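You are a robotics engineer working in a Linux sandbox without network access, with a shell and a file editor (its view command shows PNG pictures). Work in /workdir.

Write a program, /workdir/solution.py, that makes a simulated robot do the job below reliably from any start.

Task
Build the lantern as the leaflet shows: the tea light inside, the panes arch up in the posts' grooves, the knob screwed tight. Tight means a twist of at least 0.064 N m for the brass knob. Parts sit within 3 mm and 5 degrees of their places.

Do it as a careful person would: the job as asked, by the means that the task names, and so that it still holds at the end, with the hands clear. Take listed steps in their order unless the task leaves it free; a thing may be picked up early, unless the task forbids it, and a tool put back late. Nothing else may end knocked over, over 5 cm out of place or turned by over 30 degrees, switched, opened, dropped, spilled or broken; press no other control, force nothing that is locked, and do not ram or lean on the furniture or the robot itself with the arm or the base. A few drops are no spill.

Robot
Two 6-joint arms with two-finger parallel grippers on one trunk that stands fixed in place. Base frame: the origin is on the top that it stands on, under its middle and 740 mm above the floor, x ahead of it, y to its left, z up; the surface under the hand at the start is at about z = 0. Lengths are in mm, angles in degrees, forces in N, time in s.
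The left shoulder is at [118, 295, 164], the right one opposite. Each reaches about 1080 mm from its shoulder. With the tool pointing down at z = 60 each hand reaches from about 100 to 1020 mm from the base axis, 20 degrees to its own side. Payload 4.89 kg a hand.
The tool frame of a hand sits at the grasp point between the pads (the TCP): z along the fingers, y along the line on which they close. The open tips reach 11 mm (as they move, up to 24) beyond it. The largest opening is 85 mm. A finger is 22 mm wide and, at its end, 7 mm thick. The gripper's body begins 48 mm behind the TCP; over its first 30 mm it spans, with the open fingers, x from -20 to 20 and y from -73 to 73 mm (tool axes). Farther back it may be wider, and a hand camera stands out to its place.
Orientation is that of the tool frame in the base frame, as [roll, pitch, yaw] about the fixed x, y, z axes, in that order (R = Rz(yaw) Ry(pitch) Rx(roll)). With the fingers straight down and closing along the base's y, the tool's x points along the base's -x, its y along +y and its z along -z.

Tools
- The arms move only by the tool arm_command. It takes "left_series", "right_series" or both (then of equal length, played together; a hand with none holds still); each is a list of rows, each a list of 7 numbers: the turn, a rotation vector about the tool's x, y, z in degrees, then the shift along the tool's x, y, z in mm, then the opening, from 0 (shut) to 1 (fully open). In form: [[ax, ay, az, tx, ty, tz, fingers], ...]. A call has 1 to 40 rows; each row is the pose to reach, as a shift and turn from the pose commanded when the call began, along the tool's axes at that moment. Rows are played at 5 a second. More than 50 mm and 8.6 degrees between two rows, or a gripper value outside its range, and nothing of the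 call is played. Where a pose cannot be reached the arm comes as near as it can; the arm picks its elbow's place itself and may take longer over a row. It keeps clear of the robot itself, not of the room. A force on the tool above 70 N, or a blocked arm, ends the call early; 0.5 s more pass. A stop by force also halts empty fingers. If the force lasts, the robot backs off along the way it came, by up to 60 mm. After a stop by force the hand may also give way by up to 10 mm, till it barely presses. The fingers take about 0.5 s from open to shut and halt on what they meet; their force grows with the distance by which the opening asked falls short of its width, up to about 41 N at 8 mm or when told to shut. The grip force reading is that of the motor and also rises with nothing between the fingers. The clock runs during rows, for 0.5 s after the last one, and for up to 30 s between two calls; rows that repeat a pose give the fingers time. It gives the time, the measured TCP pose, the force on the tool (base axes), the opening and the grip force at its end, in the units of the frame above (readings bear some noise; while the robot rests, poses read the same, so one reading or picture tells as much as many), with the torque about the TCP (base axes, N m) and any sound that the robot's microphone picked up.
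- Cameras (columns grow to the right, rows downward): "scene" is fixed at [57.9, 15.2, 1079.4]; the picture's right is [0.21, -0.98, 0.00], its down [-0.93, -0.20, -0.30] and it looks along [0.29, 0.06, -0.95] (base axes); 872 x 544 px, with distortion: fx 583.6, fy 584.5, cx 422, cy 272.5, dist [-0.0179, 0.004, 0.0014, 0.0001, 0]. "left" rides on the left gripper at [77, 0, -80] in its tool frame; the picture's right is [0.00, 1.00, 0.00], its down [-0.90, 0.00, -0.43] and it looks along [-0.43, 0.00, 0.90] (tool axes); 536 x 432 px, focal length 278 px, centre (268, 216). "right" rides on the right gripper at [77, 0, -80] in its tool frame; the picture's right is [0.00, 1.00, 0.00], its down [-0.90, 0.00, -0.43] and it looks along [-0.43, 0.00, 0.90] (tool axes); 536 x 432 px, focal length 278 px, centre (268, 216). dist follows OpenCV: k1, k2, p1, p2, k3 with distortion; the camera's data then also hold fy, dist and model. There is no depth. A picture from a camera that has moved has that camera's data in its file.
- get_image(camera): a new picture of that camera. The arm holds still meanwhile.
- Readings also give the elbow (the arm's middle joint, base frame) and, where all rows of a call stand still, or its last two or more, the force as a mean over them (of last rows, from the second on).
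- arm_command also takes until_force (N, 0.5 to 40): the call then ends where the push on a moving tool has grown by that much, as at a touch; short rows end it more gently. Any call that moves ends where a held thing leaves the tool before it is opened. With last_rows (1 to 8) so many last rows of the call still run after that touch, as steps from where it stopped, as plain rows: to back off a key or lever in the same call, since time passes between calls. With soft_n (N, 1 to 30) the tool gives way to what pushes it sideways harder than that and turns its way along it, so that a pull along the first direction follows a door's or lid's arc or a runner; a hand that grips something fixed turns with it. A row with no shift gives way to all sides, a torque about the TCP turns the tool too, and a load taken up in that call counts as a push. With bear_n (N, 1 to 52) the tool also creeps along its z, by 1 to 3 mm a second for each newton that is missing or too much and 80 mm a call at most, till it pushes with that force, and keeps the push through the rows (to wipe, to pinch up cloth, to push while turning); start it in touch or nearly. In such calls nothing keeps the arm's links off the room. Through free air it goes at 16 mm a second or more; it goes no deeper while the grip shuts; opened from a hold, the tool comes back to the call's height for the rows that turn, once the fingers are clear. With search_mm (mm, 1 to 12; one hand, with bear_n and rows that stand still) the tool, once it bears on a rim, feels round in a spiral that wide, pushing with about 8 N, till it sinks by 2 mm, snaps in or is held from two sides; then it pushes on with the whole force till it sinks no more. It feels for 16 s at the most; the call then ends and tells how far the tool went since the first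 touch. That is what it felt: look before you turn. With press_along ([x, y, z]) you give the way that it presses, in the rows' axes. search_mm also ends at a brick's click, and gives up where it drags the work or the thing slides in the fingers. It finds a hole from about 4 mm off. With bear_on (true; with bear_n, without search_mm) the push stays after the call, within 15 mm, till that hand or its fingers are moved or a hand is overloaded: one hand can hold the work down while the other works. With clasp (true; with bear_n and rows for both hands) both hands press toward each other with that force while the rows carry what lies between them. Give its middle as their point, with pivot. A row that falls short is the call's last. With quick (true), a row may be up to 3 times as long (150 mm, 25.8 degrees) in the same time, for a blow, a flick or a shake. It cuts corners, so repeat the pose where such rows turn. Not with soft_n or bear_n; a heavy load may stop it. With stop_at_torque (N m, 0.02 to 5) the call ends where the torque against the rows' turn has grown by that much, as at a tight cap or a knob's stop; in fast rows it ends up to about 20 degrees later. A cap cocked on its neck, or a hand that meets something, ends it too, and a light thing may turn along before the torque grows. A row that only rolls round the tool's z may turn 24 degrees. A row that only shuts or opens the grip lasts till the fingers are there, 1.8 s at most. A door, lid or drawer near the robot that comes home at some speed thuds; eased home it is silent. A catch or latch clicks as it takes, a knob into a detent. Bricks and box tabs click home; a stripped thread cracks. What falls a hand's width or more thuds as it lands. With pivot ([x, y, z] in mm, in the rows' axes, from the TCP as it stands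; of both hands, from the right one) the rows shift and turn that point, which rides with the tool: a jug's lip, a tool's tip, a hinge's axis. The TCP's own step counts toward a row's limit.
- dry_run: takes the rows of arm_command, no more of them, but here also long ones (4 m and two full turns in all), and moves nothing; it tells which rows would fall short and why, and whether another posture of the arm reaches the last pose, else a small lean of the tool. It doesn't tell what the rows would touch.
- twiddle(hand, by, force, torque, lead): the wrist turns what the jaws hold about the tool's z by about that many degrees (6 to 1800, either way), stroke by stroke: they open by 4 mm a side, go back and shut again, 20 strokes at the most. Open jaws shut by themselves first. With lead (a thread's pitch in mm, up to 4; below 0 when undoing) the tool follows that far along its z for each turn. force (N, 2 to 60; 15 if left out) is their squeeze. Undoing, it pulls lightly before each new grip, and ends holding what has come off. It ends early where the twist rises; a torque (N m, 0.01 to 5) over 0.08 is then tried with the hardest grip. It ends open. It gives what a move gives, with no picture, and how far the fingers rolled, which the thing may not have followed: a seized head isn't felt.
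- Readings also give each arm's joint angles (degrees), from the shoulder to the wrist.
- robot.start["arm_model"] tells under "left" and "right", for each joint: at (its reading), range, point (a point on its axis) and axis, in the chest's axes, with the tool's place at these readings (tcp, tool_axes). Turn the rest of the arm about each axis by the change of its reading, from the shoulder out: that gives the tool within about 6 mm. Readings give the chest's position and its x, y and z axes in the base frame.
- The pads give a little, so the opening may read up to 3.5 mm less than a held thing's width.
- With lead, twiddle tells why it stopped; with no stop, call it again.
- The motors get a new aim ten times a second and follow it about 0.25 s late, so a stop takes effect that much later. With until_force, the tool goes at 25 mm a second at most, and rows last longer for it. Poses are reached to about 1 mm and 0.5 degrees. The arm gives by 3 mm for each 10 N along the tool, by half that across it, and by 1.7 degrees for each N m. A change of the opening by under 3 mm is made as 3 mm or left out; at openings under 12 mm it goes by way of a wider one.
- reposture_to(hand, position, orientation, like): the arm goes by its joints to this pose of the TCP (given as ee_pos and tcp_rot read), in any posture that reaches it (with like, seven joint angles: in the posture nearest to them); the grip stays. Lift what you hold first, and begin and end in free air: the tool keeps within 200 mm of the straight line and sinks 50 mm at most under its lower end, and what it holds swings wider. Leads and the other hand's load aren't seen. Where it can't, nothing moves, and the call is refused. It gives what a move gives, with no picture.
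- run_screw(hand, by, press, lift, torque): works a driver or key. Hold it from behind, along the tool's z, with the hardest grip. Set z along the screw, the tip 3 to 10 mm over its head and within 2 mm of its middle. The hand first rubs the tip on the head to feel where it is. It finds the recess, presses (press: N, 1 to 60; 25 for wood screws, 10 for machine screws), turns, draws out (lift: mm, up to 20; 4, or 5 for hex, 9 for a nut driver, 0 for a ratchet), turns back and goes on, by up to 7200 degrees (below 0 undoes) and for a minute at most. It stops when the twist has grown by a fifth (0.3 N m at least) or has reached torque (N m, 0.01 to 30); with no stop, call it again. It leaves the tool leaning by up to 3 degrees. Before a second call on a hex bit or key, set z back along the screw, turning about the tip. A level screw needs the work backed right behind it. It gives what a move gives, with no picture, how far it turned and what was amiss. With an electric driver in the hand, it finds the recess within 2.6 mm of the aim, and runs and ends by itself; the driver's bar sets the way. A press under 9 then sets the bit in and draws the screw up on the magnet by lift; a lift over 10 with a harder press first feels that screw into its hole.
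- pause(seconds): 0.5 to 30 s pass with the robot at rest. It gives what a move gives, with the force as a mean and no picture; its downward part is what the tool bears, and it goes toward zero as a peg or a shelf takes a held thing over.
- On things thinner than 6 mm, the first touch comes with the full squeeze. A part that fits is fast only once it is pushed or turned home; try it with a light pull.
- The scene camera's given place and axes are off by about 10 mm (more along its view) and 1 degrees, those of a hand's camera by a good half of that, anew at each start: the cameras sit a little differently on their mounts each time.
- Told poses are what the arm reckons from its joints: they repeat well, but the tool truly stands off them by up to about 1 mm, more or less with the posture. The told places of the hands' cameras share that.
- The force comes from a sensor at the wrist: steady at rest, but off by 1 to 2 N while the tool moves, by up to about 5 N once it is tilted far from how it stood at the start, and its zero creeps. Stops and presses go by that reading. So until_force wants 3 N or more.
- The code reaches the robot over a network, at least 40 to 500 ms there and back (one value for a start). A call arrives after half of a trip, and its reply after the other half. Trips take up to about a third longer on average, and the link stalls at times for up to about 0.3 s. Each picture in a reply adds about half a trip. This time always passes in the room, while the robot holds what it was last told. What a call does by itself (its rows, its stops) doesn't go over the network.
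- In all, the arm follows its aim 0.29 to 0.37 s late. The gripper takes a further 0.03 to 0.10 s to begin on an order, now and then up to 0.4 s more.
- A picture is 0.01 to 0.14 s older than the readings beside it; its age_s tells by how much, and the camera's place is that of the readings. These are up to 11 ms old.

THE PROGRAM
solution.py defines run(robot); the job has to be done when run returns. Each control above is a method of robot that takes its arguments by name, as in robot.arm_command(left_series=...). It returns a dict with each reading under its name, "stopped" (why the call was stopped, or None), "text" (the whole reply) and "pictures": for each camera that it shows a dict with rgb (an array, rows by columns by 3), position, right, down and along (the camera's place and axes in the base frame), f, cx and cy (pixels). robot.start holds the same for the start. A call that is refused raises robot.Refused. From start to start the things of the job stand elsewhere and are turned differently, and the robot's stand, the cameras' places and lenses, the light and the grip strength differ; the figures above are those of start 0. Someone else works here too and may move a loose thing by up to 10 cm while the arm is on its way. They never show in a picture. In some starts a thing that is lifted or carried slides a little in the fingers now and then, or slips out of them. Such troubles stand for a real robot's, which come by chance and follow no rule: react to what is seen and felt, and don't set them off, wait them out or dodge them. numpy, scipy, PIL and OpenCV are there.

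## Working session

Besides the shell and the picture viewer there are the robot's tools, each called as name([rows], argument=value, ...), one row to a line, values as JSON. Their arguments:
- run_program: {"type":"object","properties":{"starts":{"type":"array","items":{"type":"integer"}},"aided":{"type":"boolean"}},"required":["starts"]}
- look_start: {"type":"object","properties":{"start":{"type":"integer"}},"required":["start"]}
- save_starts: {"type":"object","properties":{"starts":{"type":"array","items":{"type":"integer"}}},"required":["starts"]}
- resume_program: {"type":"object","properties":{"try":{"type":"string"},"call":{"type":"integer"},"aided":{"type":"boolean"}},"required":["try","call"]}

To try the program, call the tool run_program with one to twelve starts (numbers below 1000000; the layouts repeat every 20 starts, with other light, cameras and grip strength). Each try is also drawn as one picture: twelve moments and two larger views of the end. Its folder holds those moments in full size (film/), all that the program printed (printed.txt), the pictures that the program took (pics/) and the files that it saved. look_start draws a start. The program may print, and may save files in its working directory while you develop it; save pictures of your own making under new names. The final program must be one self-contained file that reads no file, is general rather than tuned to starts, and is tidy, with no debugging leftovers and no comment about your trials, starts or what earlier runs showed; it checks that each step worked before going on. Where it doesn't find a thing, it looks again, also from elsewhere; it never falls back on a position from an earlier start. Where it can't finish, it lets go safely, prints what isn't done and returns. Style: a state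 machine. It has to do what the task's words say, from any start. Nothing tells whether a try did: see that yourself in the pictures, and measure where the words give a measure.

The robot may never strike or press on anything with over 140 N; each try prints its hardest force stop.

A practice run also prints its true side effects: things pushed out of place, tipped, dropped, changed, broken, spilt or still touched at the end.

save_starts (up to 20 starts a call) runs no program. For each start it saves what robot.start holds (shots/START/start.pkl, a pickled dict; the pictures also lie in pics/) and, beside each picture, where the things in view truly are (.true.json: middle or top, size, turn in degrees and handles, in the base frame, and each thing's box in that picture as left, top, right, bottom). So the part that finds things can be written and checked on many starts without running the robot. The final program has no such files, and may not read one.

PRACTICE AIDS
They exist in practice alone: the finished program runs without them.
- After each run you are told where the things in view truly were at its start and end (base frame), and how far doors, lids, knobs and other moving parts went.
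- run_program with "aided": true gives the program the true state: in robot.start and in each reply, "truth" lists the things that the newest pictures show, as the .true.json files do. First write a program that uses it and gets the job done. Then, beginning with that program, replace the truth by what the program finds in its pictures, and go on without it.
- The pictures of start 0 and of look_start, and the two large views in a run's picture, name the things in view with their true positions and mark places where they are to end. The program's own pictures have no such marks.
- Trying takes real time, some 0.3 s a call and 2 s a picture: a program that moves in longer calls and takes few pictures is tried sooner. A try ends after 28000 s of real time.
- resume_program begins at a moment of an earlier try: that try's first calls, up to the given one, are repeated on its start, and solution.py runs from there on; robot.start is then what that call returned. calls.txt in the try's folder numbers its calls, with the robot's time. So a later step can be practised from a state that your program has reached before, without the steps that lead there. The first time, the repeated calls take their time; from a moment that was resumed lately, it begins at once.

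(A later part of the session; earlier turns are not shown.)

```bash
cd /workdir && cat src/e_find.py src/f_world.py
```

```text
# ------------------------------------------------------------------ finding things by their colours


def ramp(values, zero, one):
    return ((values - zero) / (one - zero)).clip(0, 1)


def colours(view):
    """Maps, 0 to 1, of the kit's colours; the grey of the work top is the measure."""
    if "colours" in view.cache:
        return view.cache["colours"]
    rows, columns = np.mgrid[4:view.size[1]:8, 4:view.size[0]:8].reshape(2, -1)
    ground = view.on_level(np.c_[columns, rows], 0)
    free = ~view.outline(view.covers, 4)[rows, columns]
    near = free & (ground[:, 0] > 80) & (ground[:, 0] < 540) & (np.abs(ground[:, 1]) < 500)
    samples = view.smooth[rows, columns][near if near.sum() > 200 else free]
    plain = np.ptp(samples, axis=1) < 0.25 * samples.mean(1)
    samples = samples[plain] if plain.sum() > 100 else samples
    level = samples.mean(1)
    middling = (level >= np.percentile(level, 25)) & (level <= np.percentile(level, 75))
    rgb = (view.smooth + 5) / (np.median(samples[middling], 0) + 5)
    warm, yellow, bright = np.log(rgb[..., 0] / rgb[..., 1]), np.log(rgb[..., 1] / rgb[..., 2]), rgb.mean(2)
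    glare = ramp(view.smooth[..., 0], 235, 250) * ramp(yellow, 0.17, 0.27)
    grey = ramp(np.abs(warm - 0.03), 0.2, 0.13) * ramp(yellow, 0.32, 0.22)
    tint = cv2.erode(cv2.GaussianBlur(warm + yellow, (0, 0), 1.0), np.ones((3, 3)))
    cream = ramp(tint, 0.045, 0.085) * ramp(bright, 0.35, 0.5) * cv2.erode(grey, np.ones((3, 3)))
    view.cache["colours"] = maps = {
        "brass": np.maximum(ramp(yellow, 0.5, 0.7) * ramp(warm, -0.05, 0.05) * ramp(warm, 0.7, 0.55), glare),
        "wood": ramp(yellow, 0.13, 0.25) * ramp(warm, 0.05, 0.13) * ramp(warm, 0.6, 0.45),
        "green": ramp(warm, -0.12, -0.22) * ramp(yellow, 0.08, 0.18),
        "red": ramp(warm, 0.35, 0.6) * ramp(yellow, 0.45, 0.3),
        "dark": ramp(bright, 0.85, 0.7) * grey,
        "pale": grey * (1 - glare) * np.maximum(ramp(bright, 1.35, 1.6) * ramp(yellow, -0.03, 0.01), cream)}
    return maps


def find_foot(views):
    """The foot's rough pose, from the board's rim, its racks and the dark foot, and how well they match."""
    cell, half = 4.0, 95
    xs, ys = np.arange(-200, 900, cell), np.arange(-800, 800, cell)
    spots = np.stack([*np.meshgrid(xs, ys, indexing="ij"), np.full((len(xs), len(ys)), 15.0)], -1)
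    plans, seen = np.zeros((2,) + spots.shape[:2], np.float32), np.zeros(spots.shape[:2], np.float32)
    for view in views:
        uv = view.project(spots)
        clear = view.lookup(~view.outline(view.covers, 6), uv, False)
        seen += clear
        for plan, colour in zip(plans, ("wood", "dark")):
            plan += clear * view.lookup(cv2.blur(colours(view)[colour], (3, 3)), uv, 0)
    plans /= np.maximum(seen, 1)
    local = np.stack([*np.mgrid[-half:half + 1, -half:half + 1] * cell, np.full((2 * half + 1,) * 2, -19.0)], -1)
    depth = [s.distance(local.reshape(-1, 3) * (1, 1, 0) + s.middle * Z).reshape(local.shape[:2])
             for s in [BOARD, FOOT.solids[0]] + RACKS]
    wood = ((depth[0] <= 0) & (depth[0] > -4.2)) + 0.5 * (np.min(depth[2:], 0) < 0)
    patterns = [cv2.GaussianBlur(p.astype(np.float32), (0, 0), 1.2) for p in (wood, depth[1] < 0)]
    best = (-1.0, None)
    for yaw in np.arange(-180, 180, 2.0):
        turning = cv2.getRotationMatrix2D((half, half), yaw, 1)
        wood_match, dark_match = (cv2.matchTemplate(plan, cv2.warpAffine(p, turning, p.shape), method)
                                  for plan, p, method in zip(plans, patterns, (cv2.TM_CCORR_NORMED, cv2.TM_CCORR)))
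        match = wood_match * (0.5 + 0.5 * dark_match / patterns[1].sum())
        i, j = np.unravel_index(match.argmax(), match.shape)
        if match[i, j] > best[0]:
            best = (match[i, j], upright((xs[i + half], ys[j + half], FOOT_TOP), yaw))
    return best[1], best[0]


def find_leaflet(views, foot):
    """The pose of the leaflet's stand, in the middle of its front edge."""
    slope = unit((193, 0, 265))
    inside = [s * slope + y * Y for s in (8, 30, 60) for y in np.linspace(-203, 203, 12)]
    outside = [s * slope + y * Y for s in range(10, 100, 10) for y in (-222, 222)]
    outside += [(-10, y, 0) for y in np.linspace(-200, 200, 12)]
    guess = foot @ shift(LEAFLET_AHEAD, 0, -FOOT_TOP)
    twists = grid((25, 5), (300, 6), (0, 0), (0, 0), (0, 0), (4, 2))
    merit = np.zeros(len(twists))
    for view in views:
        pale = np.where(view.outline(view.covers, 6), 0, colours(view)["pale"] - 0.5)
        for points, sign in ((inside, 1), (outside, -1)):
            merit += sign * view.lookup(pale, view.project(moved_points(guess, twists, apply(guess, points))), 0).sum(1)
    return guess @ twist(twists[merit.argmax()])


def gaps(points, known, foot):
    """How far each point keeps from the ground and from the known things; below 0 inside."""
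    return np.min([points[:, 2], BOARD.distance(apply(inv(foot), points))]
                  + [solid.distance(apply(inv(T), points)) for solids, T in known for solid in solids], 0)


def sightings(view, part, known, masks, foot):
    """Places where a patch of the part's colour and of about its size shows, outside the masks."""
    mask = (colours(view)[part.colour] > 0.5) & ~view.outline(view.covers + masks, 2)
    thin = 1 if part is PANE else 2
    labels, count = ndimage.label(widen(widen(widen(mask, 1), -thin - 1), thin))
    found = []
    for k, region in enumerate(ndimage.find_objects(labels)):
        patch = ndimage.binary_fill_holes(labels[region] == k + 1)
        uv = np.array(ndimage.center_of_mass(patch))[::-1] + (region[1].start, region[0].start)
        sight = np.linspace(view.camera[:3, 3], view.on_level(uv, -1)[0], 200)
        behind = sight[np.argmax(gaps(sight, known, foot) < 0)]
        place = view.on_level(uv, behind[2] + min(part.middle[2], part.radius))[0]
        x, y, _ = apply(inv(foot), place)
        if place[0] < 60 or x > 230 or abs(y) > 560:
            continue
        ratio = patch.sum() * (np.linalg.norm(place - view.camera[:3, 3]) / view.focal[0]) ** 2 / part.area
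        if 0.2 < ratio < 4:
            found.append((abs(np.log(ratio)), place))
    return [place for _, place in sorted(found, key=lambda f: f[0])]


def ground_under(points, foot):
    """Height of the table, the board, the racks or the foot under each point."""
    local = apply(inv(foot), points)
    height = np.zeros(local.shape[:-1])
    for solid in [BOARD] + RACKS + FOOT.solids:
        height[((local > solid.low) & (local < solid.high))[..., :2].all(-1)] = FOOT_TOP + solid.high[2]
    return height


def resting(part, ways, place, foot):
    """The pose of a part that has its middle over place and is turned in that of the ways which lets it sink lowest."""
    points = np.einsum("kij,nj->kni", ways, part.points - part.middle) + place
    rise = (ground_under(points, foot) - points[..., 2]).max(1)
    axes = ways[rise.argmin()]
    return pose(place + rise.min() * Z - axes @ part.middle, axes)


def settled(part, T, foot):
    """The pose that a part near T comes to: flat on what is under it, or tipped over an edge."""
    axis = T[:3, 2]
    axes = swing(axis, Z if lean(T) < 55 else axis * (1, 1, 0)) @ T[:3, :3]
    most = np.degrees(np.arctan2(BOARD_TOP, 0.8 * part.radius)) + 8
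    tips = [np.eye(3)] + [turn(foot[:3, :3] @ turn(Z, 90 * k) @ X, a) for k in range(4) for a in np.linspace(0, most, 30)[1:]]
    return resting(part, np.array(tips) @ axes, apply(T, part.middle), foot)


def attitudes(part):
    """Ways in which a part may lie: upright, leaning over an edge, or toppled."""
    yaws = np.arange(0, 360 / part.turns, 6.0) if part.turns else [0.0]
    slant = min(22.0, 700 / part.radius)
    leans = [np.eye(3)] + [turn(turn(Z, a) @ X, slant) for a in range(0, 360, 90)]
    ways = [[L @ turn(Z, yaw) for yaw in yaws] for L in leans]
    if part.rolls:
        ways += [[turn(Z, yaw + a) @ turn(Y, 90) for yaw in np.arange(0, 90, 7.5)] for a in range(0, 360, 90)]
    return ways


def likeness(views, part, T, known):
    """How well a part's outline at T matches a patch of its colour, 0 to 1; the worst view counts."""
    scores = []
    for view in views:
        maps = colours(view)
        free = ~view.outline(view.covers + known, 2)
        own = view.outline([(part.hull, T)])
        inside, round_it = widen(own, -1) & free, widen(own, 5) & ~widen(own, 2) & free
        if inside.sum() > max(12, 0.25 * widen(own, -1).sum()) and round_it.any():
            score = min(1.0, maps[part.colour][inside].mean() / 0.85) - maps[part.colour][round_it].mean()
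            for colour, point in part.marks:
                uv = view.project(apply(T, [point]))
                if view.lookup(free, uv, False)[0] and not hidden([(part.hull, T)], view.camera[:3, 3], apply(T, [point]), 0):
                    score -= 0.15 * (1 - view.lookup(maps[colour], uv, 0)[0])
            scores.append(score)
    return min(scores, default=0.0)


def sureness(views, part, body, known):
    """How well colour and edges speak for a fitted body, 0 to 1; many good edges make up for a dull colour."""
    like = likeness(views, part, body.pose, known)
    return max(0.6 * like + 0.4 * body.support, min(body.support - 0.13, like + 0.35) * (body.seen > 120))


def refit(views, part, T, known, sigma, reaches):
    """A part fitted from T on, by level shifts, a rise, and turns about its middle."""
    body = Loose(T, sigma, pose(apply(T, part.middle)), part.shape)
    fit(views, [body], known, reaches)
    return body


def refine(views, part, T, known, foot):
    """The pose of a loose part that is about at T, and how sure that is, 0 to 1."""
    turning = 5 if part.turns or lean(T) > 55 else 0
    free = refit(views, part, T, known, (4, 4, 4, 8, 8, turning), (6, 4, 3, 2))
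    free = body = refit(views, part, free.pose, known, (4, 4, 4, 8, 8, turning), (3, 2))
    for reaches in ((6, 4, 3), (3, 2)):
        body = refit(views, part, settled(part, body.pose, foot), known, (4, 4, 0.4, 0.2, 0.2, turning), reaches)
    return max([(body.pose, sureness(views, part, body, known)), (free.pose, sureness(views, part, free, known) - 0.12)],
               key=lambda found: found[1])


def recognise(views, part, place, known, foot, reach=15):
    """The part's pose near place and how sure that is, 0 to 1."""
    shifts = grid((reach, 3), (reach, 3), (0, 0))
    probes = part.points[::len(part.points) // 80 + 1]
    maps = [np.where(view.outline(view.covers + known, 1), 0.5, cv2.blur(colours(view)[part.colour], (3, 3)))
            for view in views]
    trials = []
    for ways in attitudes(part):
        poses = [resting(part, axes[None], place, foot) for axes in ways]
        points = np.array([apply(T, probes) for T in poses])[:, None] + shifts[None, :, None]
        merit = sum(view.lookup(m, view.project(points), 0.5).mean(-1) for view, m in zip(views, maps))
        i, j = np.unravel_index((merit - 1e-4 * np.abs(shifts).sum(1)).argmax(), merit.shape)
        trials.append((merit[i, j], pose(shifts[j]) @ poses[i]))
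    enough = max(merit for merit, _ in trials) - 0.12 * len(views)
    found = [refine(views, part, T, known, foot) for merit, T in trials if merit > enough]
    found += [refine(views, part, T @ part.flip, known, foot) for T, sure in found if lean(T) > 55 and sure > 0.4]
    return max(found, key=lambda f: f[1])


def tumble(views, part, place, masks, foot, seed):
    """A pose near place, in any attitude, in which the part lies on its colour: the best of many guesses breed."""
    random, parents, children = np.random.default_rng(seed), 60, 40
    maps = [np.where(view.outline(view.covers + masks, 1), np.float32(0.45), colours(view)[part.colour]) for view in views]
    turns = Rotation.from_quat(random.normal(size=(parents * children, 4)))
    middles = place + 15 * random.normal(size=(parents * children, 3))
    for spread in np.geomspace(1, 0.05, 16):
        points = np.einsum("kij,nj->kni", turns.as_matrix(), part.probes - part.middle) + middles[:, None]
        height = (points[..., 2] - ground_under(points, foot)).min(1)
        merit = np.mean([view.lookup(cv2.GaussianBlur(m, (0, 0), 0.8 + spread * part.size / 20), view.project(points), 0.45)
                         for view, m in zip(views, maps)], (0, 2))
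        merit -= np.clip(-0.02 * (height + 1), 0, 0.2) + np.clip(0.002 * (height - 2), 0, 0.05)
        best = np.repeat(np.argsort(-merit)[:parents], children)
        noise = spread * random.normal(size=(len(best), 6)) * (np.arange(len(best)) % children > 0)[:, None]
        turns = Rotation.from_rotvec(30 * noise[:, 3:], degrees=True) * turns[best]
        middles = middles[best] + (4 + part.size / 12) * noise[:, :3]
    return pose(middles[0], turns[0].as_matrix()) @ pose(-part.middle)


def judge(views, part, body, known, masks):
    """How well colour and edges speak for a fitted body that may lie on or behind other things, 0 to 1."""
    shown, marked = [], []
    for view in views:
        free, eye = ~view.outline(view.covers + masks, 1), view.camera[:3, 3]
        for values, spots, own in ((shown, [(part.colour, part.probes)], []),
                                   (marked, [(c, [p]) for c, p in part.marks], [(part.hull, body.pose)])):
            for colour, points in spots:
                points = apply(body.pose, points)
                uv = view.project(points)
                open_to_view = view.lookup(free, uv, False) & ~hidden(known + own, eye, points, -1.5)
                values.extend(view.lookup(colours(view)[colour], uv, 0)[open_to_view])
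    if len(shown) < 20:
        return 0.0
    return 0.5 * min(1, np.mean(shown) / 0.85) + 0.5 * body.support - 0.2 * (1 - np.mean(marked or [0.7 if part.marks else 1]))


def oddness(part, T, known, foot):
    """How unlikely a pose is for a part at rest, 0 to 1: it sinks into things, or nothing bears its middle."""
    points = apply(T, part.points)
    room = gaps(points, known, foot)
    sunk = -(gaps(points, [], foot) if part in (POST, PANE, HOLDER) else room).min()
    if room.min() > 3:
        return 1.0
    contacts = cv2.convexHull(points[room <= 3, :2].astype(np.float32))
    overhang = -cv2.pointPolygonTest(contacts, tuple(apply(T, part.middle)[:2]), True)
    return max(ramp(sunk, 3, 8), ramp(np.float64(overhang), 0, 6))


def unravel(views, part, place, known, masks, foot, guesses=()):
    """The pose of a part that has fallen near place, and how sure that is, 0 to 1."""
    twins = [spin(Z, a) for a in (0, 22, 45, 67)] if part is POST else [np.eye(4), part.flip]
    guesses = [*guesses, *(tumble(views, part, place, masks, foot, seed) for seed in range(3))]
    if part not in (POST, PANE):
        guesses.append(recognise(views, part, apply(guesses[-1], part.middle), masks, foot, 9)[0])
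    found = []
    for T in guesses:
        for twin in twins:
            body = refit(views, part, T @ twin, known, (4, 4, 4, 8, 8, 8), (6, 4, 3, 2))
            body = refit(views, part, body.pose, known, (4, 4, 4, 8, 8, 8), (3, 2))
            sure = judge(views, part, body, known, masks) - 0.2 * oddness(part, body.pose, known, foot)
            found.append((sure + 0.25 * np.log(1 + body.matched), body.pose, sure))
    return max(found, key=lambda f: f[0])[1:]


def in_rack(views, part, T, known):
    """The fitted body of a post or a pane that stands in its rack about at T."""
    body = Loose(T, (2, 2, 0.4, 1.5 if part is PANE else 0.4, 0.4, 1), shape=part.shape)
    scan(views, body, grid((2, 1), (1, 1), (0, 0), (2.4, 0.6) if part is PANE else (0, 0), (0, 0), (0, 0)), known)
    fit(views, [body], known, reaches=(3, 2, 2))
    return body


def grooves_forward(views, T):
    """A post's pose, turned so that the dark notches in its top lie on its x and y."""
    notch = np.array([(x, y, 120) for x in (5, 6, 7) for y in (-0.5, 0, 0.5)])
    solid = np.array([(x, y, 120) for x in (5, 6) for y in (-4.5, 4.5)])
    dark = np.zeros(4)
    for view, k in itertools.product(views, range(4)):
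        inside, beside = (view.sample(view.project(apply(T @ spin(Z, 90 * k), p))).mean() for p in (notch, solid))
        dark[k] += (1 - inside / beside) / len(views)
    return T @ spin(Z, 90 * (dark + np.roll(dark, -1)).argmax())

# ------------------------------------------------------------------ the work place

MAST = box(-200, 75, -75, 75, 0, 1200)
BOUNDS = [box(350, 450, -900, 900, -29, 1200), box(-600, 450, 775, 875, -29, 1200)]
CARRY_HEIGHT = 85.0


class Thing:
    """One part of the kit, where it was last seen, and its stand in a rack as long as it may be there."""

    def __init__(self, part, T=None):
        self.part, self.pose = part, T
        self.stand = T
        self.fallen = False               # whether it may lie in any attitude, and on other things


class World:
    """What is known to stand where."""

    def __init__(self, foot, leaflet):
        self.foot, self.leaflet = foot, leaflet
        self.things = [Thing(part) for part in (FRAME, ROOF, HOLDER, LIGHT, KNOB)]
        for part, stands, yaw in ((POST, POST_STANDS, 0), (PANE, PANE_STANDS, 90)):
            self.things += [Thing(part, foot @ upright((x, y, BOARD_TOP - FOOT_TOP), yaw)) for x, y in stands]

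    def move_foot(self, foot):
        for thing in self.things:
            if thing.stand is not None:
                thing.pose = thing.stand = foot @ inv(self.foot) @ thing.stand
        self.foot = foot

    def known(self, *without):
        """The solids that stand on the work top, with their poses."""
        return ([(FOOT.solids + RACKS, self.foot), ([LEAFLET], self.leaflet)]
                + [(t.part.shape.solids, t.pose) for t in self.things if t.pose is not None and t not in without])

    def alike(self, thing):
        """What stands on the work top and shows the same colour as a thing."""
        return [([LEAFLET], self.leaflet)] + [(t.part.shape.solids, t.pose) for t in self.things
                                              if t.pose is not None and t is not thing and t.part.colour == thing.part.colour]

    def room(self, points, *without, enough=30.0):
        """How far points keep from everything, up to enough."""
        least = min(enough, points[:, 2].min())
        for solids, T in self.known(*without) + [([BOARD] + BOUNDS, self.foot), ([MAST], np.eye(4))]:
            local = apply(inv(T), points)
            for solid in solids:
                near = ((local > solid.low - least) & (local < solid.high + least)).all(1)
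                if near.any():
                    least = min(least, solid.distance(local[near]).min())
                if least <= 0:
                    return 0.0
        return least

    def free_spots(self, thing, radius):
        """Level places with nothing within radius."""
        disc = np.vstack([circle(r, 0, 24) for r in np.linspace(2, radius, 6)])
        for x, y in itertools.product(range(-210, 111, 20), range(-420, 421, 20)):
            place = apply(self.foot, (x, y, 0)) * (1, 1, 0)
            ground = ground_under(place + disc, self.foot)
            if place[0] > 140 and np.ptp(ground[:96]) == 0 and ground.max() <= BOARD_TOP:
                if self.room(place + disc + (ground.max() + 3) * Z, thing, enough=3) > 2.9:
                    yield place + ground[0] * Z

    def ways_out(self, thing):
        """Short level shifts that a thing is free to make, those that end in the most open place first."""
        points = apply(thing.pose, thing.part.points) + 3 * Z
        disc = np.vstack([circle(r, points[:, 2].min(), 24) for r in range(20, 140, 20)]) + points.mean(0) * (1, 1, 0)
        free = [move for move in np.vstack([circle(45, 0, 12), circle(20, 0, 12)])
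                if all(self.room(points + t * move, thing) > 0 for t in (0.5, 1))]
        return sorted(free, key=lambda move: ((gaps(disc + move, self.known(thing), self.foot) < 0) | ((disc + move)[:, 0] < 100)).sum())


def not_along(direction):
    """Rates lines of sight by how nearly they run along a level direction."""
    return lambda sight, T: 70 * (unit(sight[:2]) @ unit(direction[:2])) ** 2


def unlike(sights):
    """Rates lines of sight by how near they come to earlier ones."""
    return lambda sight, T: 160 * max(np.exp(-(np.linalg.norm(sight - unit(s)) / 0.55) ** 2) for s in sights)


class Pilot:
    """Finds poses and ways on which a hand and its load keep clear of the world."""

    def __init__(self, world):
        self.world = world

    def room_at(self, hand, T, width, *without):
        """The room round a gripper at T; 0 where the arm cannot be there."""
        room = self.world.room(apply(T, hand_points(round(width))), *without)
        if room > 0:
            q = hand.posture(T)
            if q is None or self.world.room(hand.links(q), *without, enough=LINK_RADIUS) < LINK_RADIUS:
                return 0.0
        return room

    def is_clear(self, hand, goals, load):
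        """Whether the way through the goals has room; near its ends it need have no more than they have."""
        poses = hand.route(goals, 25.0, 12.0)
        if poses is None:
            return False
        points = np.vstack([hand_points(round(max(hand.width, hand.opening))), load])
        ends = [(T, self.world.room(apply(T, points)), apply(T, points)[:, 2].min()) for T in (hand.aim, goals[-1])]
        q = hand.joints
        from_arm = min(25, hand.room_from_arm(apply(hand.aim, load), q) - 3)
        for T in poses:
            spread = apply(T, points)
            away = [np.linalg.norm((T - end)[:2, 3]) + gap(T, end)[1] for end, _, _ in ends]
            room = min(25, *[0.7 * at_end + 0.4 * d for (_, at_end, _), d in zip(ends, away)])
            height = min(CARRY_HEIGHT, *[low - 3 + d for (_, _, low), d in zip(ends, away)])
            if spread[:, 2].min() < height or self.world.room(spread) < room:
                return False
            if len(load):
                q = hand.chain.solve(T, q)
                if q is None or hand.room_from_arm(apply(T, load), q) < from_arm:
                    return False
        return True

    def way(self, hand, goal, onward=(), load=()):
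        """Goals that lead a hand to a pose from which it can go onward, or None."""
        start, load = hand.aim, np.reshape(load, (-1, 3))
        top = max(start[2, 3], goal[2, 3])
        hub = pose(apply(self.world.foot, (0, 100 * hand.outward, 0)), goal[:3, :3])
        firsts = [start] + [pose(80 * unit((start[:3, 3] - point) * (1, 1, 0)) + rise * Z) @ start
                            for point, rise in ((hand.base, 80), (self.world.foot[:3, 3], 40))] + [start @ shift(0, 0, -80)]
        ways = [[goal]] + [[first] + [raised(T, height - T[2, 3]) for T in (first, *via, goal)] + [goal]
                           for via, first in itertools.product(([], [hub]), firsts)
                           for height in np.arange(top, max(top, 400) + 1, 35) if height >= first[2, 3]]
        for goals in itertools.islice((goals for goals in ways if self.is_clear(hand, goals, load)), 0, 9, 2):
            obstacle = hand.obstacle_on(goals + list(onward))
            if not obstacle:
                return goals
            if "no clear posture reaches the last" in obstacle:
                break
        return None

    def go(self, hand, goal, onward=(), load=()):
        """Take a hand to a pose, if there is a way."""
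        goals = self.way(hand, goal, onward, load)
        if goals is not None:
            hand.move(*goals)
        return goals is not None

    def park(self, hand, busy=0.0):
        """Take a hand away from the foot and from the y at which the other one is busy."""
        edge = max(hand.outward * self.world.foot[1, 3] + 50, hand.outward * busy)
        for margin in (280, 220, 160):
            spot = hand.home.copy()
            spot[1, 3] = hand.outward * max(abs(spot[1, 3]), edge + margin)
            if gap(hand.tool, spot)[0] < 10 or self.go(hand, spot):
                return
        raise Trouble(f"the {hand.side} arm finds no way aside")

    def face(self, hand, points, without=(), dislike=lambda sight, T: 0, distance=190.0):
        """Set a hand's camera on points, if there is a free place; dislike rates a line of sight and its tool pose."""
        target, options = points.mean(0), []
        for yaw, tilt, far, aside in itertools.product(range(0, 360, 30), (0, 15, -15, 30, -30), (1, 1.3, 1.7),
                                                       ((0, 0), (0, -0.3), (0.4, 0), (-0.4, 0))):
            axes = turn(Z, yaw) @ turn(Y, tilt) @ DOWN
            sight = axes @ hand.mount[:3, :3] @ unit((*aside, 1))
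            eye = target - far * distance * sight
            T = pose(eye - axes @ hand.mount[:3, 3], axes)
            cost = (0.6 * abs(tilt) + 60 * (far - 1) + 30 * np.linalg.norm(aside) + 0.08 * gap(T, hand.tool)[1]
                    + 300 * max(0, -sight[2] - 0.95) + dislike(sight, T))
            options.append((cost, T, eye))
        known = self.world.known(*without)
        exposed = gaps(points, known, self.world.foot) > 0
        usable = (T for most in (0.25, 0.7) for _, T, eye in sorted(options, key=lambda option: option[0])
                  if hidden(known, eye, points[exposed], 0).sum() <= most * exposed.sum()
                  and self.room_at(hand, T, hand.opening) > 24)
        return any(self.go(hand, T) for T in itertools.islice(usable, 0, 60, 5))
```

```bash
cd /workdir && cat src/f_zgrip.py tail.py mk.sh drop.sh summ.sh res.sh drops.sh; cat t32.py; cat dev.py
```

```text
# ------------------------------------------------------------------ ways of holding a part and of seating it


class Grip:
    """A way of holding a part: a pinch, and the tool's pose in the part's frame."""

    def __init__(self, pinch, T, kind):
        self.pinch, self.pose, self.kind = pinch, T, kind
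        self.slant = 180 - lean(T)

    def drawn_back(self):
        """This grip, then shallower ones, which keep the tips off the ground when the hand leans."""
        most = 0 if self.pinch.flush else min(abs(wrap(self.slant, 180)) / 4, self.pinch.depth + 3)
        return [Grip(self.pinch, self.pose @ shift(0, 0, -back), self.kind) for back in np.arange(0, most + 1, 2.5)]


def clearance(solids, points):
    return min(solid.distance(points).min() for solid in solids)


@functools.cache
def grips(part):
    """All grips that a part leaves room for."""
    found = []
    skin = np.vstack([surface_points(solid, 4.0) for solid in part.shape.solids])
    for number, pinch in enumerate(part.pinches):
        flips = (0, 180) if pinch.frame[:2, 3].any() else (0,)
        for flip, tilt in itertools.product(flips, sorted({wrap(sign * t) for t in pinch.tilts for sign in (1, -1)})):
            T = pinch.frame @ spin(Z, flip) @ spin(Y, tilt) @ pose(axes=DOWN) @ shift(0, 0, pinch.depth - tip_reach(pinch.width))
            if all(clearance(finger_solids(width) + HAND_SOLIDS, apply(inv(T), skin)) > -0.5 for width in (pinch.width + 1, pinch.opening)):
                found += [Grip(pinch, spin(Z, yaw) @ T, (number, flip, tilt))
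                          for yaw in np.arange(0, 360, 360 / part.turns if part.turns else 15)]
    return found


def from_above(part, T):
    """The grips that come from above to a part at T; on one that may roll they close level."""
    rolls = part.rolls and lean(T) > 55
    S = spin(Z, rolls * np.degrees(np.arctan2(T[2, 1], T[2, 0])))
    turned = [(T @ S @ grip.pose, grip) for grip in grips(part)]
    return [Grip(grip.pinch, S @ grip.pose, grip.kind) for tool, grip in turned
            if lean(tool) > 115 and abs(tool[2, 1]) < (0.14 if rolls else 0.9)]


def partners(part, hold, pinch):
    """Grips for seating with which one hand can take a part out of the other, which has it by that hold and pinch."""
    def apart(grip):
        T = hold @ grip.pose
        return min(clearance(finger_solids(theirs) + HAND_SOLIDS, apply(T @ shift(0, 0, back), hand_points(round(ours))))
                   for theirs, ours, back in ((pinch.width, grip.pinch.opening, 0), (pinch.width, grip.pinch.opening, -30),
                                              (pinch.opening, grip.pinch.width, 0)))
    return (grip for grip in grips(part) if grip.pinch is part.pinches[0] and grip.slant < 1 and apart(grip) > 8)


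def attitudes_to_rest(part, hold, manner):
    """Attitudes in which a part, held so, can be let go to end "standing", "lying" or "as held", the gentlest first."""
    as_held = DOWN @ hold[:3, :3]
    if manner == "as held":
        return [as_held]
    if manner == "standing":
        leans = (0, 16, 32) if part.rolls else () if part is PANE else (0,)
        return [turn(np.cross(Z, hold[2, :3] + 1e-6 * X), a) for a in leans]
    if part in (FRAME, ROOF):
        return []
    axis = as_held[:, 2]
    level = swing(axis, X if abs(axis[2]) > 0.99 else axis * (1, 1, 0)) @ as_held
    if part is PANE:
        level = swing(level[:, 1], Z * np.sign(level[2, 1] + 1e-9)) @ level
    across = np.cross(level[:, 2], Z)
    return [turn(across, a) @ level for a in (0, 15, -15, 30, -30)[:3 if part.rolls else 5]]


def straight_way(seat, entry):
    """A part's poses on the way into its seat, closely spaced where it may touch."""
    heights = np.r_[entry + np.arange(2, -3, -1.0), np.arange(entry - 3, 3, -4.0), np.arange(2, -8, -1.0)]
    return [raised(seat, height) for height in heights]


def corner_first_way(seat, entry, side):
    """A pane's poses into its grooves: one corner enters and eases its post aside,
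    the other follows, and a slight sway lets both edges drop into the grooves."""
    def at(x, y, depth, tilt):
        return seat @ shift(side * x, y, entry - depth) @ spin(Y, side * tilt) @ shift(-side * 36, 0, 0)
    marks = np.array([(34.3, 0, -3, 4), (34.3, 0, 2.7, 4), (37, 0, 3, 4), (37, 0, 3.5, 0), (36, 0, 8, 0),
                      (36, 1.2, 9, 0), (36, -1.2, 11, 0), (36, 0, 12, 0)])
    steps = [np.linspace(a, b, n + 1)[:-1] for a, b, n in zip(marks, marks[1:], (6, 2, 5, 2, 3, 6, 3))]
    return [at(*mark) for mark in np.vstack(steps)] + straight_way(seat, entry - 10)[5:]


def probe_offsets(part):
    """Rounds of small level shifts, in the tool's axes, with which a part is offered to its seat."""
    if part is PANE:
        return [[(0, 0), (0, r), (0, -r)] for r in (0.5, 0.9, 0.5, 1.3)]
    return [[(0, 0), *(turn(Z, a + k * 360 / n)[:2, 0] * r for k in range(n))]
            for r, n, a in ((0.6, 4, 0), (0.8, 4, 45), (1.3, 8, 0))]


def misfit(part, seat, T):
    """How far a part at T is from its seat, in mm and in degrees, up to turns in which it is alike."""
    off = inv(seat) @ T
    yaw = abs(wrap(heading(off), 360 / part.turns)) if part.turns else 0
    return np.linalg.norm(apply(off, part.middle) - part.middle), max(lean(off), yaw)


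# ---- development hooks
import pickle, time, os, sys, traceback
np.set_printoptions(precision=2, suppress=True, linewidth=170)
RESUME = None
T0 = time.time()
DROP = None
ATTEMPTS = 10
_print, _logf = print, open('log.txt', 'w', buffering=1)
TROUBLES = []
def print(*a, **k):
    _print(*a, **k, file=_logf)
    if a and a[0] == 'trouble:': TROUBLES.append(str(a[1])[:60])
    if a and isinstance(a[0], str) and (a[0].startswith('not done') or a[0].startswith('the lantern is') or a[0].startswith('Traceback')): TROUBLES.append(a[0][-200:])
LOG = dict(calls=0, shots=[], fits=0)
_call, _fit = Rig.call, fit


def call(self, name, **a):
    LOG['calls'] += 1
    if self.read['time'] > 3600 or LOG['calls'] > 3000 or time.process_time() > 700 or time.time() - T0 > 2700: raise RuntimeError('dev limit')
    r = _call(self, name, **a)
    if r.get('stopped') and 'as much as was asked' not in r['stopped']:
        b = LOG.get('b'); print('   STOP', name, r['stopped'][:200], b.hand.tool[:3, 3] if b and b.hand else '', [l for l in r['text'].split('\n') if 'sound' in l])
    if 'stop_at_torque' in a: print('   torque', r['stopped'], r['left_moment'], r['right_moment'], [l for l in r['text'].split('\n') if 'sound' in l])
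    if name == 'twiddle': print('   twiddle', [l for l in r['text'].split('\n') if 'rolled' in l or 'strokes' in l or 'sound' in l])
    if name == 'dry_run' and 'short' in r['text']: print('   dry:', r['text'][:150])
    return r
Rig.call = call


def draw(view, bodies, others):
    k = 2
    im = cv2.resize((255 * (view.rgb[:, :, ::-1] / 255.) ** 0.75).astype(np.uint8), None, fx=k, fy=k, interpolation=cv2.INTER_CUBIC)
    for b in bodies:
        rest = list(others) + [(o.shape.solids, o.pose) for o in bodies if o is not b]
        p, uv, n = visible_edges(view, view.camera, b, rest)
        if not len(p): continue
        off, st = edge_offsets(view, uv, n, 2)
        for q, o, s in zip(uv, off, st):
            cv2.circle(im, tuple(np.round(((q + .5) * k - .5) * 16).astype(int)), 14, (0, 255, 0) if (s > 1.5 and abs(o) < 0.8) else (0, 0, 255), -1, cv2.LINE_AA, 4)
    return im


def fit(views, bodies, others=(), reaches=(8, 5, 3, 2), cameras=None):
    _fit(views, bodies, others, reaches, cameras)
    who = sys._getframe(1).f_code.co_name
    if who not in ('refit', 'unravel'):
        for b in bodies: print('     fit', who, 'pic', getattr(views[-1], 'n', '?'), b.x, 'sup %.2f/%d' % (b.support, b.seen), 'sd', b.spread)
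        if who == 'calibrate': print('     mount', cameras[0][0].x, cameras[0][0].spread)
        elif who in ('check_hold', 'seat_in', 'release', 'verify'):
            LOG['fits'] += 1
            for v in views: cv2.imwrite('f%03d_%s_%s.jpg' % (getattr(v, 'n', 0), who, LOG['fits']), draw(v, bodies, others))


_look = Hand.look
def look(self):
    v = _look(self)
    b = LOG.get('b')
    if b and b.hold is not None and self is b.hand and self.rig.read.get('truth'):
        T = self.tool @ b.hold; c = apply(T, b.thing.part.shape.corners[:, 2].max() / 2 * Z)
        for t in sorted([t for t in self.rig.read['truth'] if b.thing.part.name in t['name']], key=lambda t: np.linalg.norm(t['centre'] - c))[:1]:
            print('     true-held', self.tool[:3, :3].T @ (t['centre'] - c), 'tilt', t['tilt'], 'vs %.1f' % lean(T), 'w', self.width)
    v.n = len(LOG['shots']); v.truth = self.rig.read.get('truth'); v.side = self.side; v.call = LOG['calls']
    LOG['shots'].append(dict(rgb=v.rgb, camera=v.camera, tool=v.tool, focal=v.focal, centre=v.centre, side=v.side, truth=v.truth,
                             widths=[h.width for h in self.rig.hands], tools=[h.tool for h in self.rig.hands]))
    return v
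Hand.look = look

STATES = 'survey choose find find_in_rack search examine approach grasp carry put_down insert screw resume_screwing release verify finish recover give_up hand_over drag'.split()
def traced(name):
    inner = getattr(Builder, name)
    def state(self):
        t = time.process_time()
        print('[%s] call %d t=%.0f %s %s' % (name, LOG['calls'], self.rig.read['time'], self.thing.part.name if self.thing else '', self.hand.side if self.hand else ''))
        save(self, name)
        if name == 'choose' and DROP and DROP[2] and LOG.get('drops') == set(): print('the lantern is cut short'); return None
        try:
            return inner(self)
        finally:
            if time.process_time() - t > 3: print('   cpu %.1f' % (time.process_time() - t))
            if self.thing and self.thing.pose is not None and name in ('find', 'find_in_rack', 'search', 'examine', 'release', 'put_down'):
                T = self.thing.pose; c = apply(T, self.thing.part.shape.corners[:, 2].max() / 2 * Z)
                tr = [t for t in self.rig.read.get('truth') or [] if self.thing.part.name in t['name']]
                print('   at', c, 'lean %.1f yaw %.1f' % (lean(T), heading(T)), [(t['centre'], t['tilt'], t['yaw']) for t in sorted(tr, key=lambda t: np.linalg.norm(t['centre'] - c))[:1]])
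    setattr(Builder, name, state)
for n in STATES:
    if hasattr(Builder, n): traced(n)

_go = Pilot.go
def go(self, hand, goal, onward=(), load=()):
    b = LOG.get('b')
    if DROP and len(load) and sys._getframe(1).f_code.co_name == 'carry':
        k = b.steps.index(b.step)
        if 'rng' not in LOG:
            LOG['rng'] = rng = np.random.default_rng(abs(int(b.rig.hands[0].mount[0, 3] * 1e4)) + DROP[1])
            LOG['drops'] = {int(rng.choice(group)) for group in DROP[0]}
            print('DROPS', LOG['drops'])
        if k in LOG['drops']:
            goals = self.way(hand, goal, onward, load)
            if goals is None: return False
            LOG['drops'].discard(k)
            poses = hand.route(goals)
            n = 1 + int(LOG['rng'].random() ** 1.3 * len(poses))
            hand.play(poses[:n])
            print('DROP', b.thing.part.name, n, 'of', len(poses), 'at', apply(hand.tool @ b.hold, b.thing.part.middle))
            hand.set_fingers(b.grip.pinch.width + 8)
            raise Trouble('forced drop')
    return _go(self, hand, goal, onward, load)
Pilot.go = go

PARTS = dict((p.name, p) for p in (HOLDER, LIGHT, POST, PANE, FRAME, ROOF, KNOB))
SAVED = {}
class Keep(pickle.Pickler):
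    def persistent_id(self, o):
        if isinstance(o, Part): return ('part', o.name)
        if o is LOG.get('robot') or o is LOG['robot'].Refused: return ('robot', o is LOG['robot'])
        if isinstance(o, View): return ('view', getattr(o, 'n', -1))
        if isinstance(o, type) and o.__name__ in globals() and globals()[o.__name__] is o and o.__module__ == Builder.__module__: return ('class', o.__name__)
def save(b, name):
    import io
    f = io.BytesIO(); read = b.rig.read; b.rig.read = {k: v for k, v in read.items() if k != 'pictures'}
    try: Keep(f).dump(b.__dict__)
    finally: b.rig.read = read
    SAVED[LOG['calls']] = (name, f.getvalue(), len(LOG['shots']))
def view_of(s, n):
    v = View(dict(rgb=s['rgb'], right=s['camera'][:3, 0], down=s['camera'][:3, 1], along=s['camera'][:3, 2], position=s['camera'][:3, 3], f=s['focal'][0], fy=s['focal'][1], cx=s['centre'][0] + .5, cy=s['centre'][1] + .5),
             [(finger_solids(w) + ([] if np.allclose(T, s['tool']) else HAND_SOLIDS), T) for w, T in zip(s['widths'], s['tools'])])
    v.tool, v.n, v.truth, v.side = s['tool'], n, s['truth'], s['side']
    return v
def restore(path, call, robot):
    import io
    d = pickle.load(open(path, 'rb')); name, blob, n = d['saved'][call]
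    class Get(pickle.Unpickler):
        def persistent_load(self, p):
            return {'part': lambda: PARTS[p[1]], 'robot': lambda: robot if p[1] else getattr(robot, 'Refused', Exception), 'class': lambda: globals()[p[1]],
                    'view': lambda: view_of(d['shots'][p[1]], p[1]) if p[1] >= 0 else None}[p[0]]()
    b = Builder.__new__(Builder); b.__dict__.update(Get(io.BytesIO(blob)).load())
    LOG['calls'], LOG['shots'] = call, d['shots'][:n]
    SAVED.update({k: v for k, v in d['saved'].items() if k <= call})
    return b, name


def run(robot):
    LOG['robot'] = robot
    try:
        if RESUME:
            b, name = restore(RESUME[0], RESUME[1], robot)
            b.rig.read.update(robot.start)
            for old, new in zip(b.steps, leaflet_steps()): old.seat = new.seat
            b.survey, real = getattr(b, name), b.survey
            first = b.survey
            def once():
                del b.__dict__['survey']
                return first()
            b.survey = once
        else:
            b = Builder(robot)
        LOG['b'] = b
        b.run()
    except Exception:
        print(traceback.format_exc())
    finally:
        pickle.dump(dict(saved=SAVED, shots=LOG['shots']), open('state.pkl', 'wb'))
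        print('calls', LOG['calls'], 'pictures', len(LOG['shots']), 'cpu %.0f real %.0f' % (time.process_time(), time.time() - T0))
        _print(len(TROUBLES) - 1, 'troubles;', TROUBLES[-1:])
#!/bin/bash
# mk.sh body.py : all of src + a body
cd /workdir; cat src/[a-y]_*.py "$@" > solution.py; python3 -m py_compile solution.py
#!/bin/bash
# drop.sh "spec" : dev build with forced drops
cd /workdir; sed "s#^DROP = None#DROP = $1#" tail.py > /tmp/tail_d.py; ./mk.sh /tmp/tail_d.py
#!/bin/bash
for r in "$@"; do f=$r/log.txt; [ -f $f ] || f=$r/printed.txt
echo -n "$(basename $r): "; awk '/^insert /{n++; p=$2} /^\[release\]|^\[screw\]|^trouble/{ if(n>1||(n&&$1=="trouble:")) printf "%s:%d%s ", substr(p,1,2), n, ($1=="trouble:"?"!":""); n=0} /^\[put_down\]|^\[hand_over\]/{printf "%s(%s) ", substr($1,2,4), $5}' $f; echo; grep -E "^trouble|Traceback|Error" $f | cut -c1-130 | uniq -c | head -8; done
#!/bin/bash
# res.sh run call : build for resuming
cd /workdir; sed "s#^RESUME = None#RESUME = ('/workdir/runs/$1/state.pkl', $2)#" tail.py > /tmp/tail_r.py; ./mk.sh /tmp/tail_r.py
#!/bin/bash
# the story after each trouble, till the next insert
for r in "$@"; do echo "== $r"; grep -vE "fit |true-held|dry:|twiddle|torque|cpu|^\[recover|^\[find\]|^\[search|forced" $r/log.txt | awk '/^DROP |^trouble/{p=1} /^\[insert\]/{p=0} /^\[/{s=$1} /   at/{if(s!="[examine]"&&s!="[put_down]")next; s=""} p' | sed -E 's/call ([0-9]+) t=[0-9]+ [a-z ]* (left|right)/\1 \2/; s/ +/ /g' | cut -c1-140 | awk '/^\[/{printf "%s ",$0; next}{print}' | head -${N:-30}; echo; done
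# replay of verify on saved pictures
from dev import *
import os
def cases(runs):
    for run in runs:
        d=states(run)
        for c,(nm,_,n) in sorted(d['saved'].items()):
            if nm=='verify' and n<len(d['shots']):
                b=builder(d,c); views=[b.view_of(n)]+([b.view_of(n+1)] if b.watched else [])
                yield run,c,b,views
if __name__=='__main__':
  out=[]
  for run,c,b,views in cases([os.path.basename(r) for r in sorted(glob.glob('runs/'+sys.argv[1]))]):
    th=b.thing; th.pose=None; part=th.part; seat=b.seat_in(views); known=b.world.known()
    def test(S):
        tight=Loose(S,(.5,.5,.6,.3,.3,.5),shape=part.shape); fit(views,[tight],known,reaches=(2,2))
        loose=Loose(S,(1.5,1.5,2,1,1,1.5),shape=part.shape); fit(views,[loose],known,reaches=(4,3,2,2))
        return (tight.support,tight.seen,*misfit(part,S,tight.pose),loose.support,*misfit(part,S,loose.pose))
    out.append((run,c,part.name,[test(seat@D) for D in (np.eye(4),shift(0,0,-4),shift(0,4,0),spin(Z,6),shift(0,0,-8))]))
  pickle.dump(out,open('/tmp/ver_%s.pkl'%sys.argv[2],'wb'))
import glob,pickle,json,sys,time
for f in sorted(glob.glob('/workdir/src/[a-y]_*.py')): exec(compile(open(f).read(),f,'exec'))
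np.set_printoptions(precision=2,suppress=True,linewidth=170)
def draw(view,bodies,camera=None,k=2,crop=None,others=(),gamma=0.7,res=True):
    camera=view.camera if camera is None else camera
    im=(255*(view.rgb[:,:,::-1]/255.)**gamma).astype(np.uint8)
    im=cv2.resize(im,None,fx=k,fy=k,interpolation=cv2.INTER_CUBIC)
    al=[]
    for b in bodies:
        rest=list(others)+[(o.shape.solids,o.pose) for o in bodies if o is not b]
        p,uv,n=visible_edges(view,camera,b,rest)
        if not len(p): continue
        off,st=edge_offsets(view,uv,n,2)
        al.append(uv)
        for q,o,s in zip(uv,off,st):
            c=(0,255,0) if (s>1.5 and abs(o)<0.8) else (0,0,255)
            cv2.circle(im,tuple(np.round(((q+.5)*k-.5)*16).astype(int)),16,c,-1,cv2.LINE_AA,4)
    if crop and al:
        al=np.vstack(al)*k; c=(al.min(0)+al.max(0))/2; w=max((al.max(0)-al.min(0)).max()/2*1.25,30)
        im=cv2.getRectSubPix(im,(int(2*w),int(2*w)),tuple(map(float,c))); im=cv2.resize(im,(crop,crop),interpolation=cv2.INTER_AREA if 2*w>crop else cv2.INTER_CUBIC)
    return im
def sheet(ims,cols,name):
    h=max(i.shape[0] for i in ims); w=max(i.shape[1] for i in ims)
    out=np.zeros((h*((len(ims)+cols-1)//cols),w*cols,3),np.uint8)
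    for n,i in enumerate(ims): out[n//cols*h:n//cols*h+i.shape[0],n%cols*w:n%cols*w+i.shape[1]]=i
    cv2.imwrite('/workdir/v/'+name+'.png',out)
def load(path):
    d=pickle.load(open(path,'rb')); st=d['start']; nom={}
    for h in('left','right'):
        T=pose(st[h+'_ee_pos'],Rotation.from_euler('xyz',st[h+'_tcp_rot'],degrees=True).as_matrix())
        nom[h]=inv(T)@View(st['pictures'][h]).camera
    views=[]
    for s in d['shots']:
        v=View(s['pic'],[(finger_solids(w)+HAND_SOLIDS[:1],T) for w,T in zip(s['widths'],s['tools'])])
        v.tag,v.side,v.truth=s['tag'],s['side'],s['truth']
        if v.side!='scene':
            v.tool=s['tools'][v.side=='right']; v.camera=v.tool@nom[v.side]
        views.append(v)
    return views,st,nom
def tr(st,n): return [t for t in st['truth'] if n in t['name']]
def calib(views,st,nom,verbose=True):
    c=tr(st,'foot')[0]['centre']; out={}
    for h in nom:
        vs=[v for v in views if v.side==h and v.tag=='cal']
        F=Loose(upright((c[0],c[1],29)),(5,5,1,0,0,2),shape=FOOT)
        mount=Loose(np.eye(4),(6,6,9,.6,.6,.5))
        wob=[Loose(np.eye(4),(.3,.3,.3,.05,.05,.05)) for v in vs]
        fit(vs,[F],cameras=[[mount,w] for w in wob],reaches=(16,12,8,5,3,2,2))
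        if verbose: print(h,F.x,round(F.support,2),mount.x,mount.spread)
        for v in views:
            if v.side==h: v.camera=v.camera@mount.pose
        out[h]=F.pose
    return out
def shots_of(run):
    d=pickle.load(open(f'/workdir/runs/{run}/state.pkl','rb')); out=[]
    for n,s in enumerate(d['shots']):
        v = View(dict(rgb=s['rgb'], right=s['camera'][:3, 0], down=s['camera'][:3, 1], along=s['camera'][:3, 2], position=s['camera'][:3, 3], f=s['focal'][0], fy=s['focal'][1], cx=s['centre'][0] + .5, cy=s['centre'][1] + .5),
             [(finger_solids(w) + ([] if np.allclose(T, s['tool']) else HAND_SOLIDS), T) for w, T in zip(s['widths'], s['tools'])])
        v.tool, v.n, v.truth, v.side, v.widths = s['tool'], n, s['truth'], s['side'], s['widths']; out.append(v)
    return out
PARTS = dict((p.name, p) for p in (HOLDER, LIGHT, POST, PANE, FRAME, ROOF, KNOB))
class Dummy:
    class Refused(Exception): pass
    def dry_run(self,**a): return dict(text='ok',stopped=None)
def states(run):
    d=pickle.load(open(f'/workdir/runs/{run}/state.pkl','rb')); return d
def builder(d,call):
    import io
    name,blob,n=d['saved'][call]
    def view_of(n):
        s=d['shots'][n]
        v = View(dict(rgb=s['rgb'], right=s['camera'][:3, 0], down=s['camera'][:3, 1], along=s['camera'][:3, 2], position=s['camera'][:3, 3], f=s['focal'][0], fy=s['focal'][1], cx=s['centre'][0] + .5, cy=s['centre'][1] + .5),
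             [(finger_solids(w) + ([] if np.allclose(T, s['tool']) else HAND_SOLIDS), T) for w, T in zip(s['widths'], s['tools'])])
        v.tool, v.n, v.truth, v.side = s['tool'], n, s['truth'], s['side']; return v
    class Get(pickle.Unpickler):
        def persistent_load(self, p):
            return {'part': lambda: PARTS[p[1]], 'robot': lambda: Dummy() if p[1] else Dummy.Refused, 'class': lambda: globals()[p[1]], 'view': lambda: view_of(p[1]) if p[1] >= 0 else None}[p[0]]()
    b = Builder.__new__(Builder); b.__dict__.update(Get(io.BytesIO(blob)).load()); b.name=name; b.nshots=n; b.view_of=view_of
    return b
```

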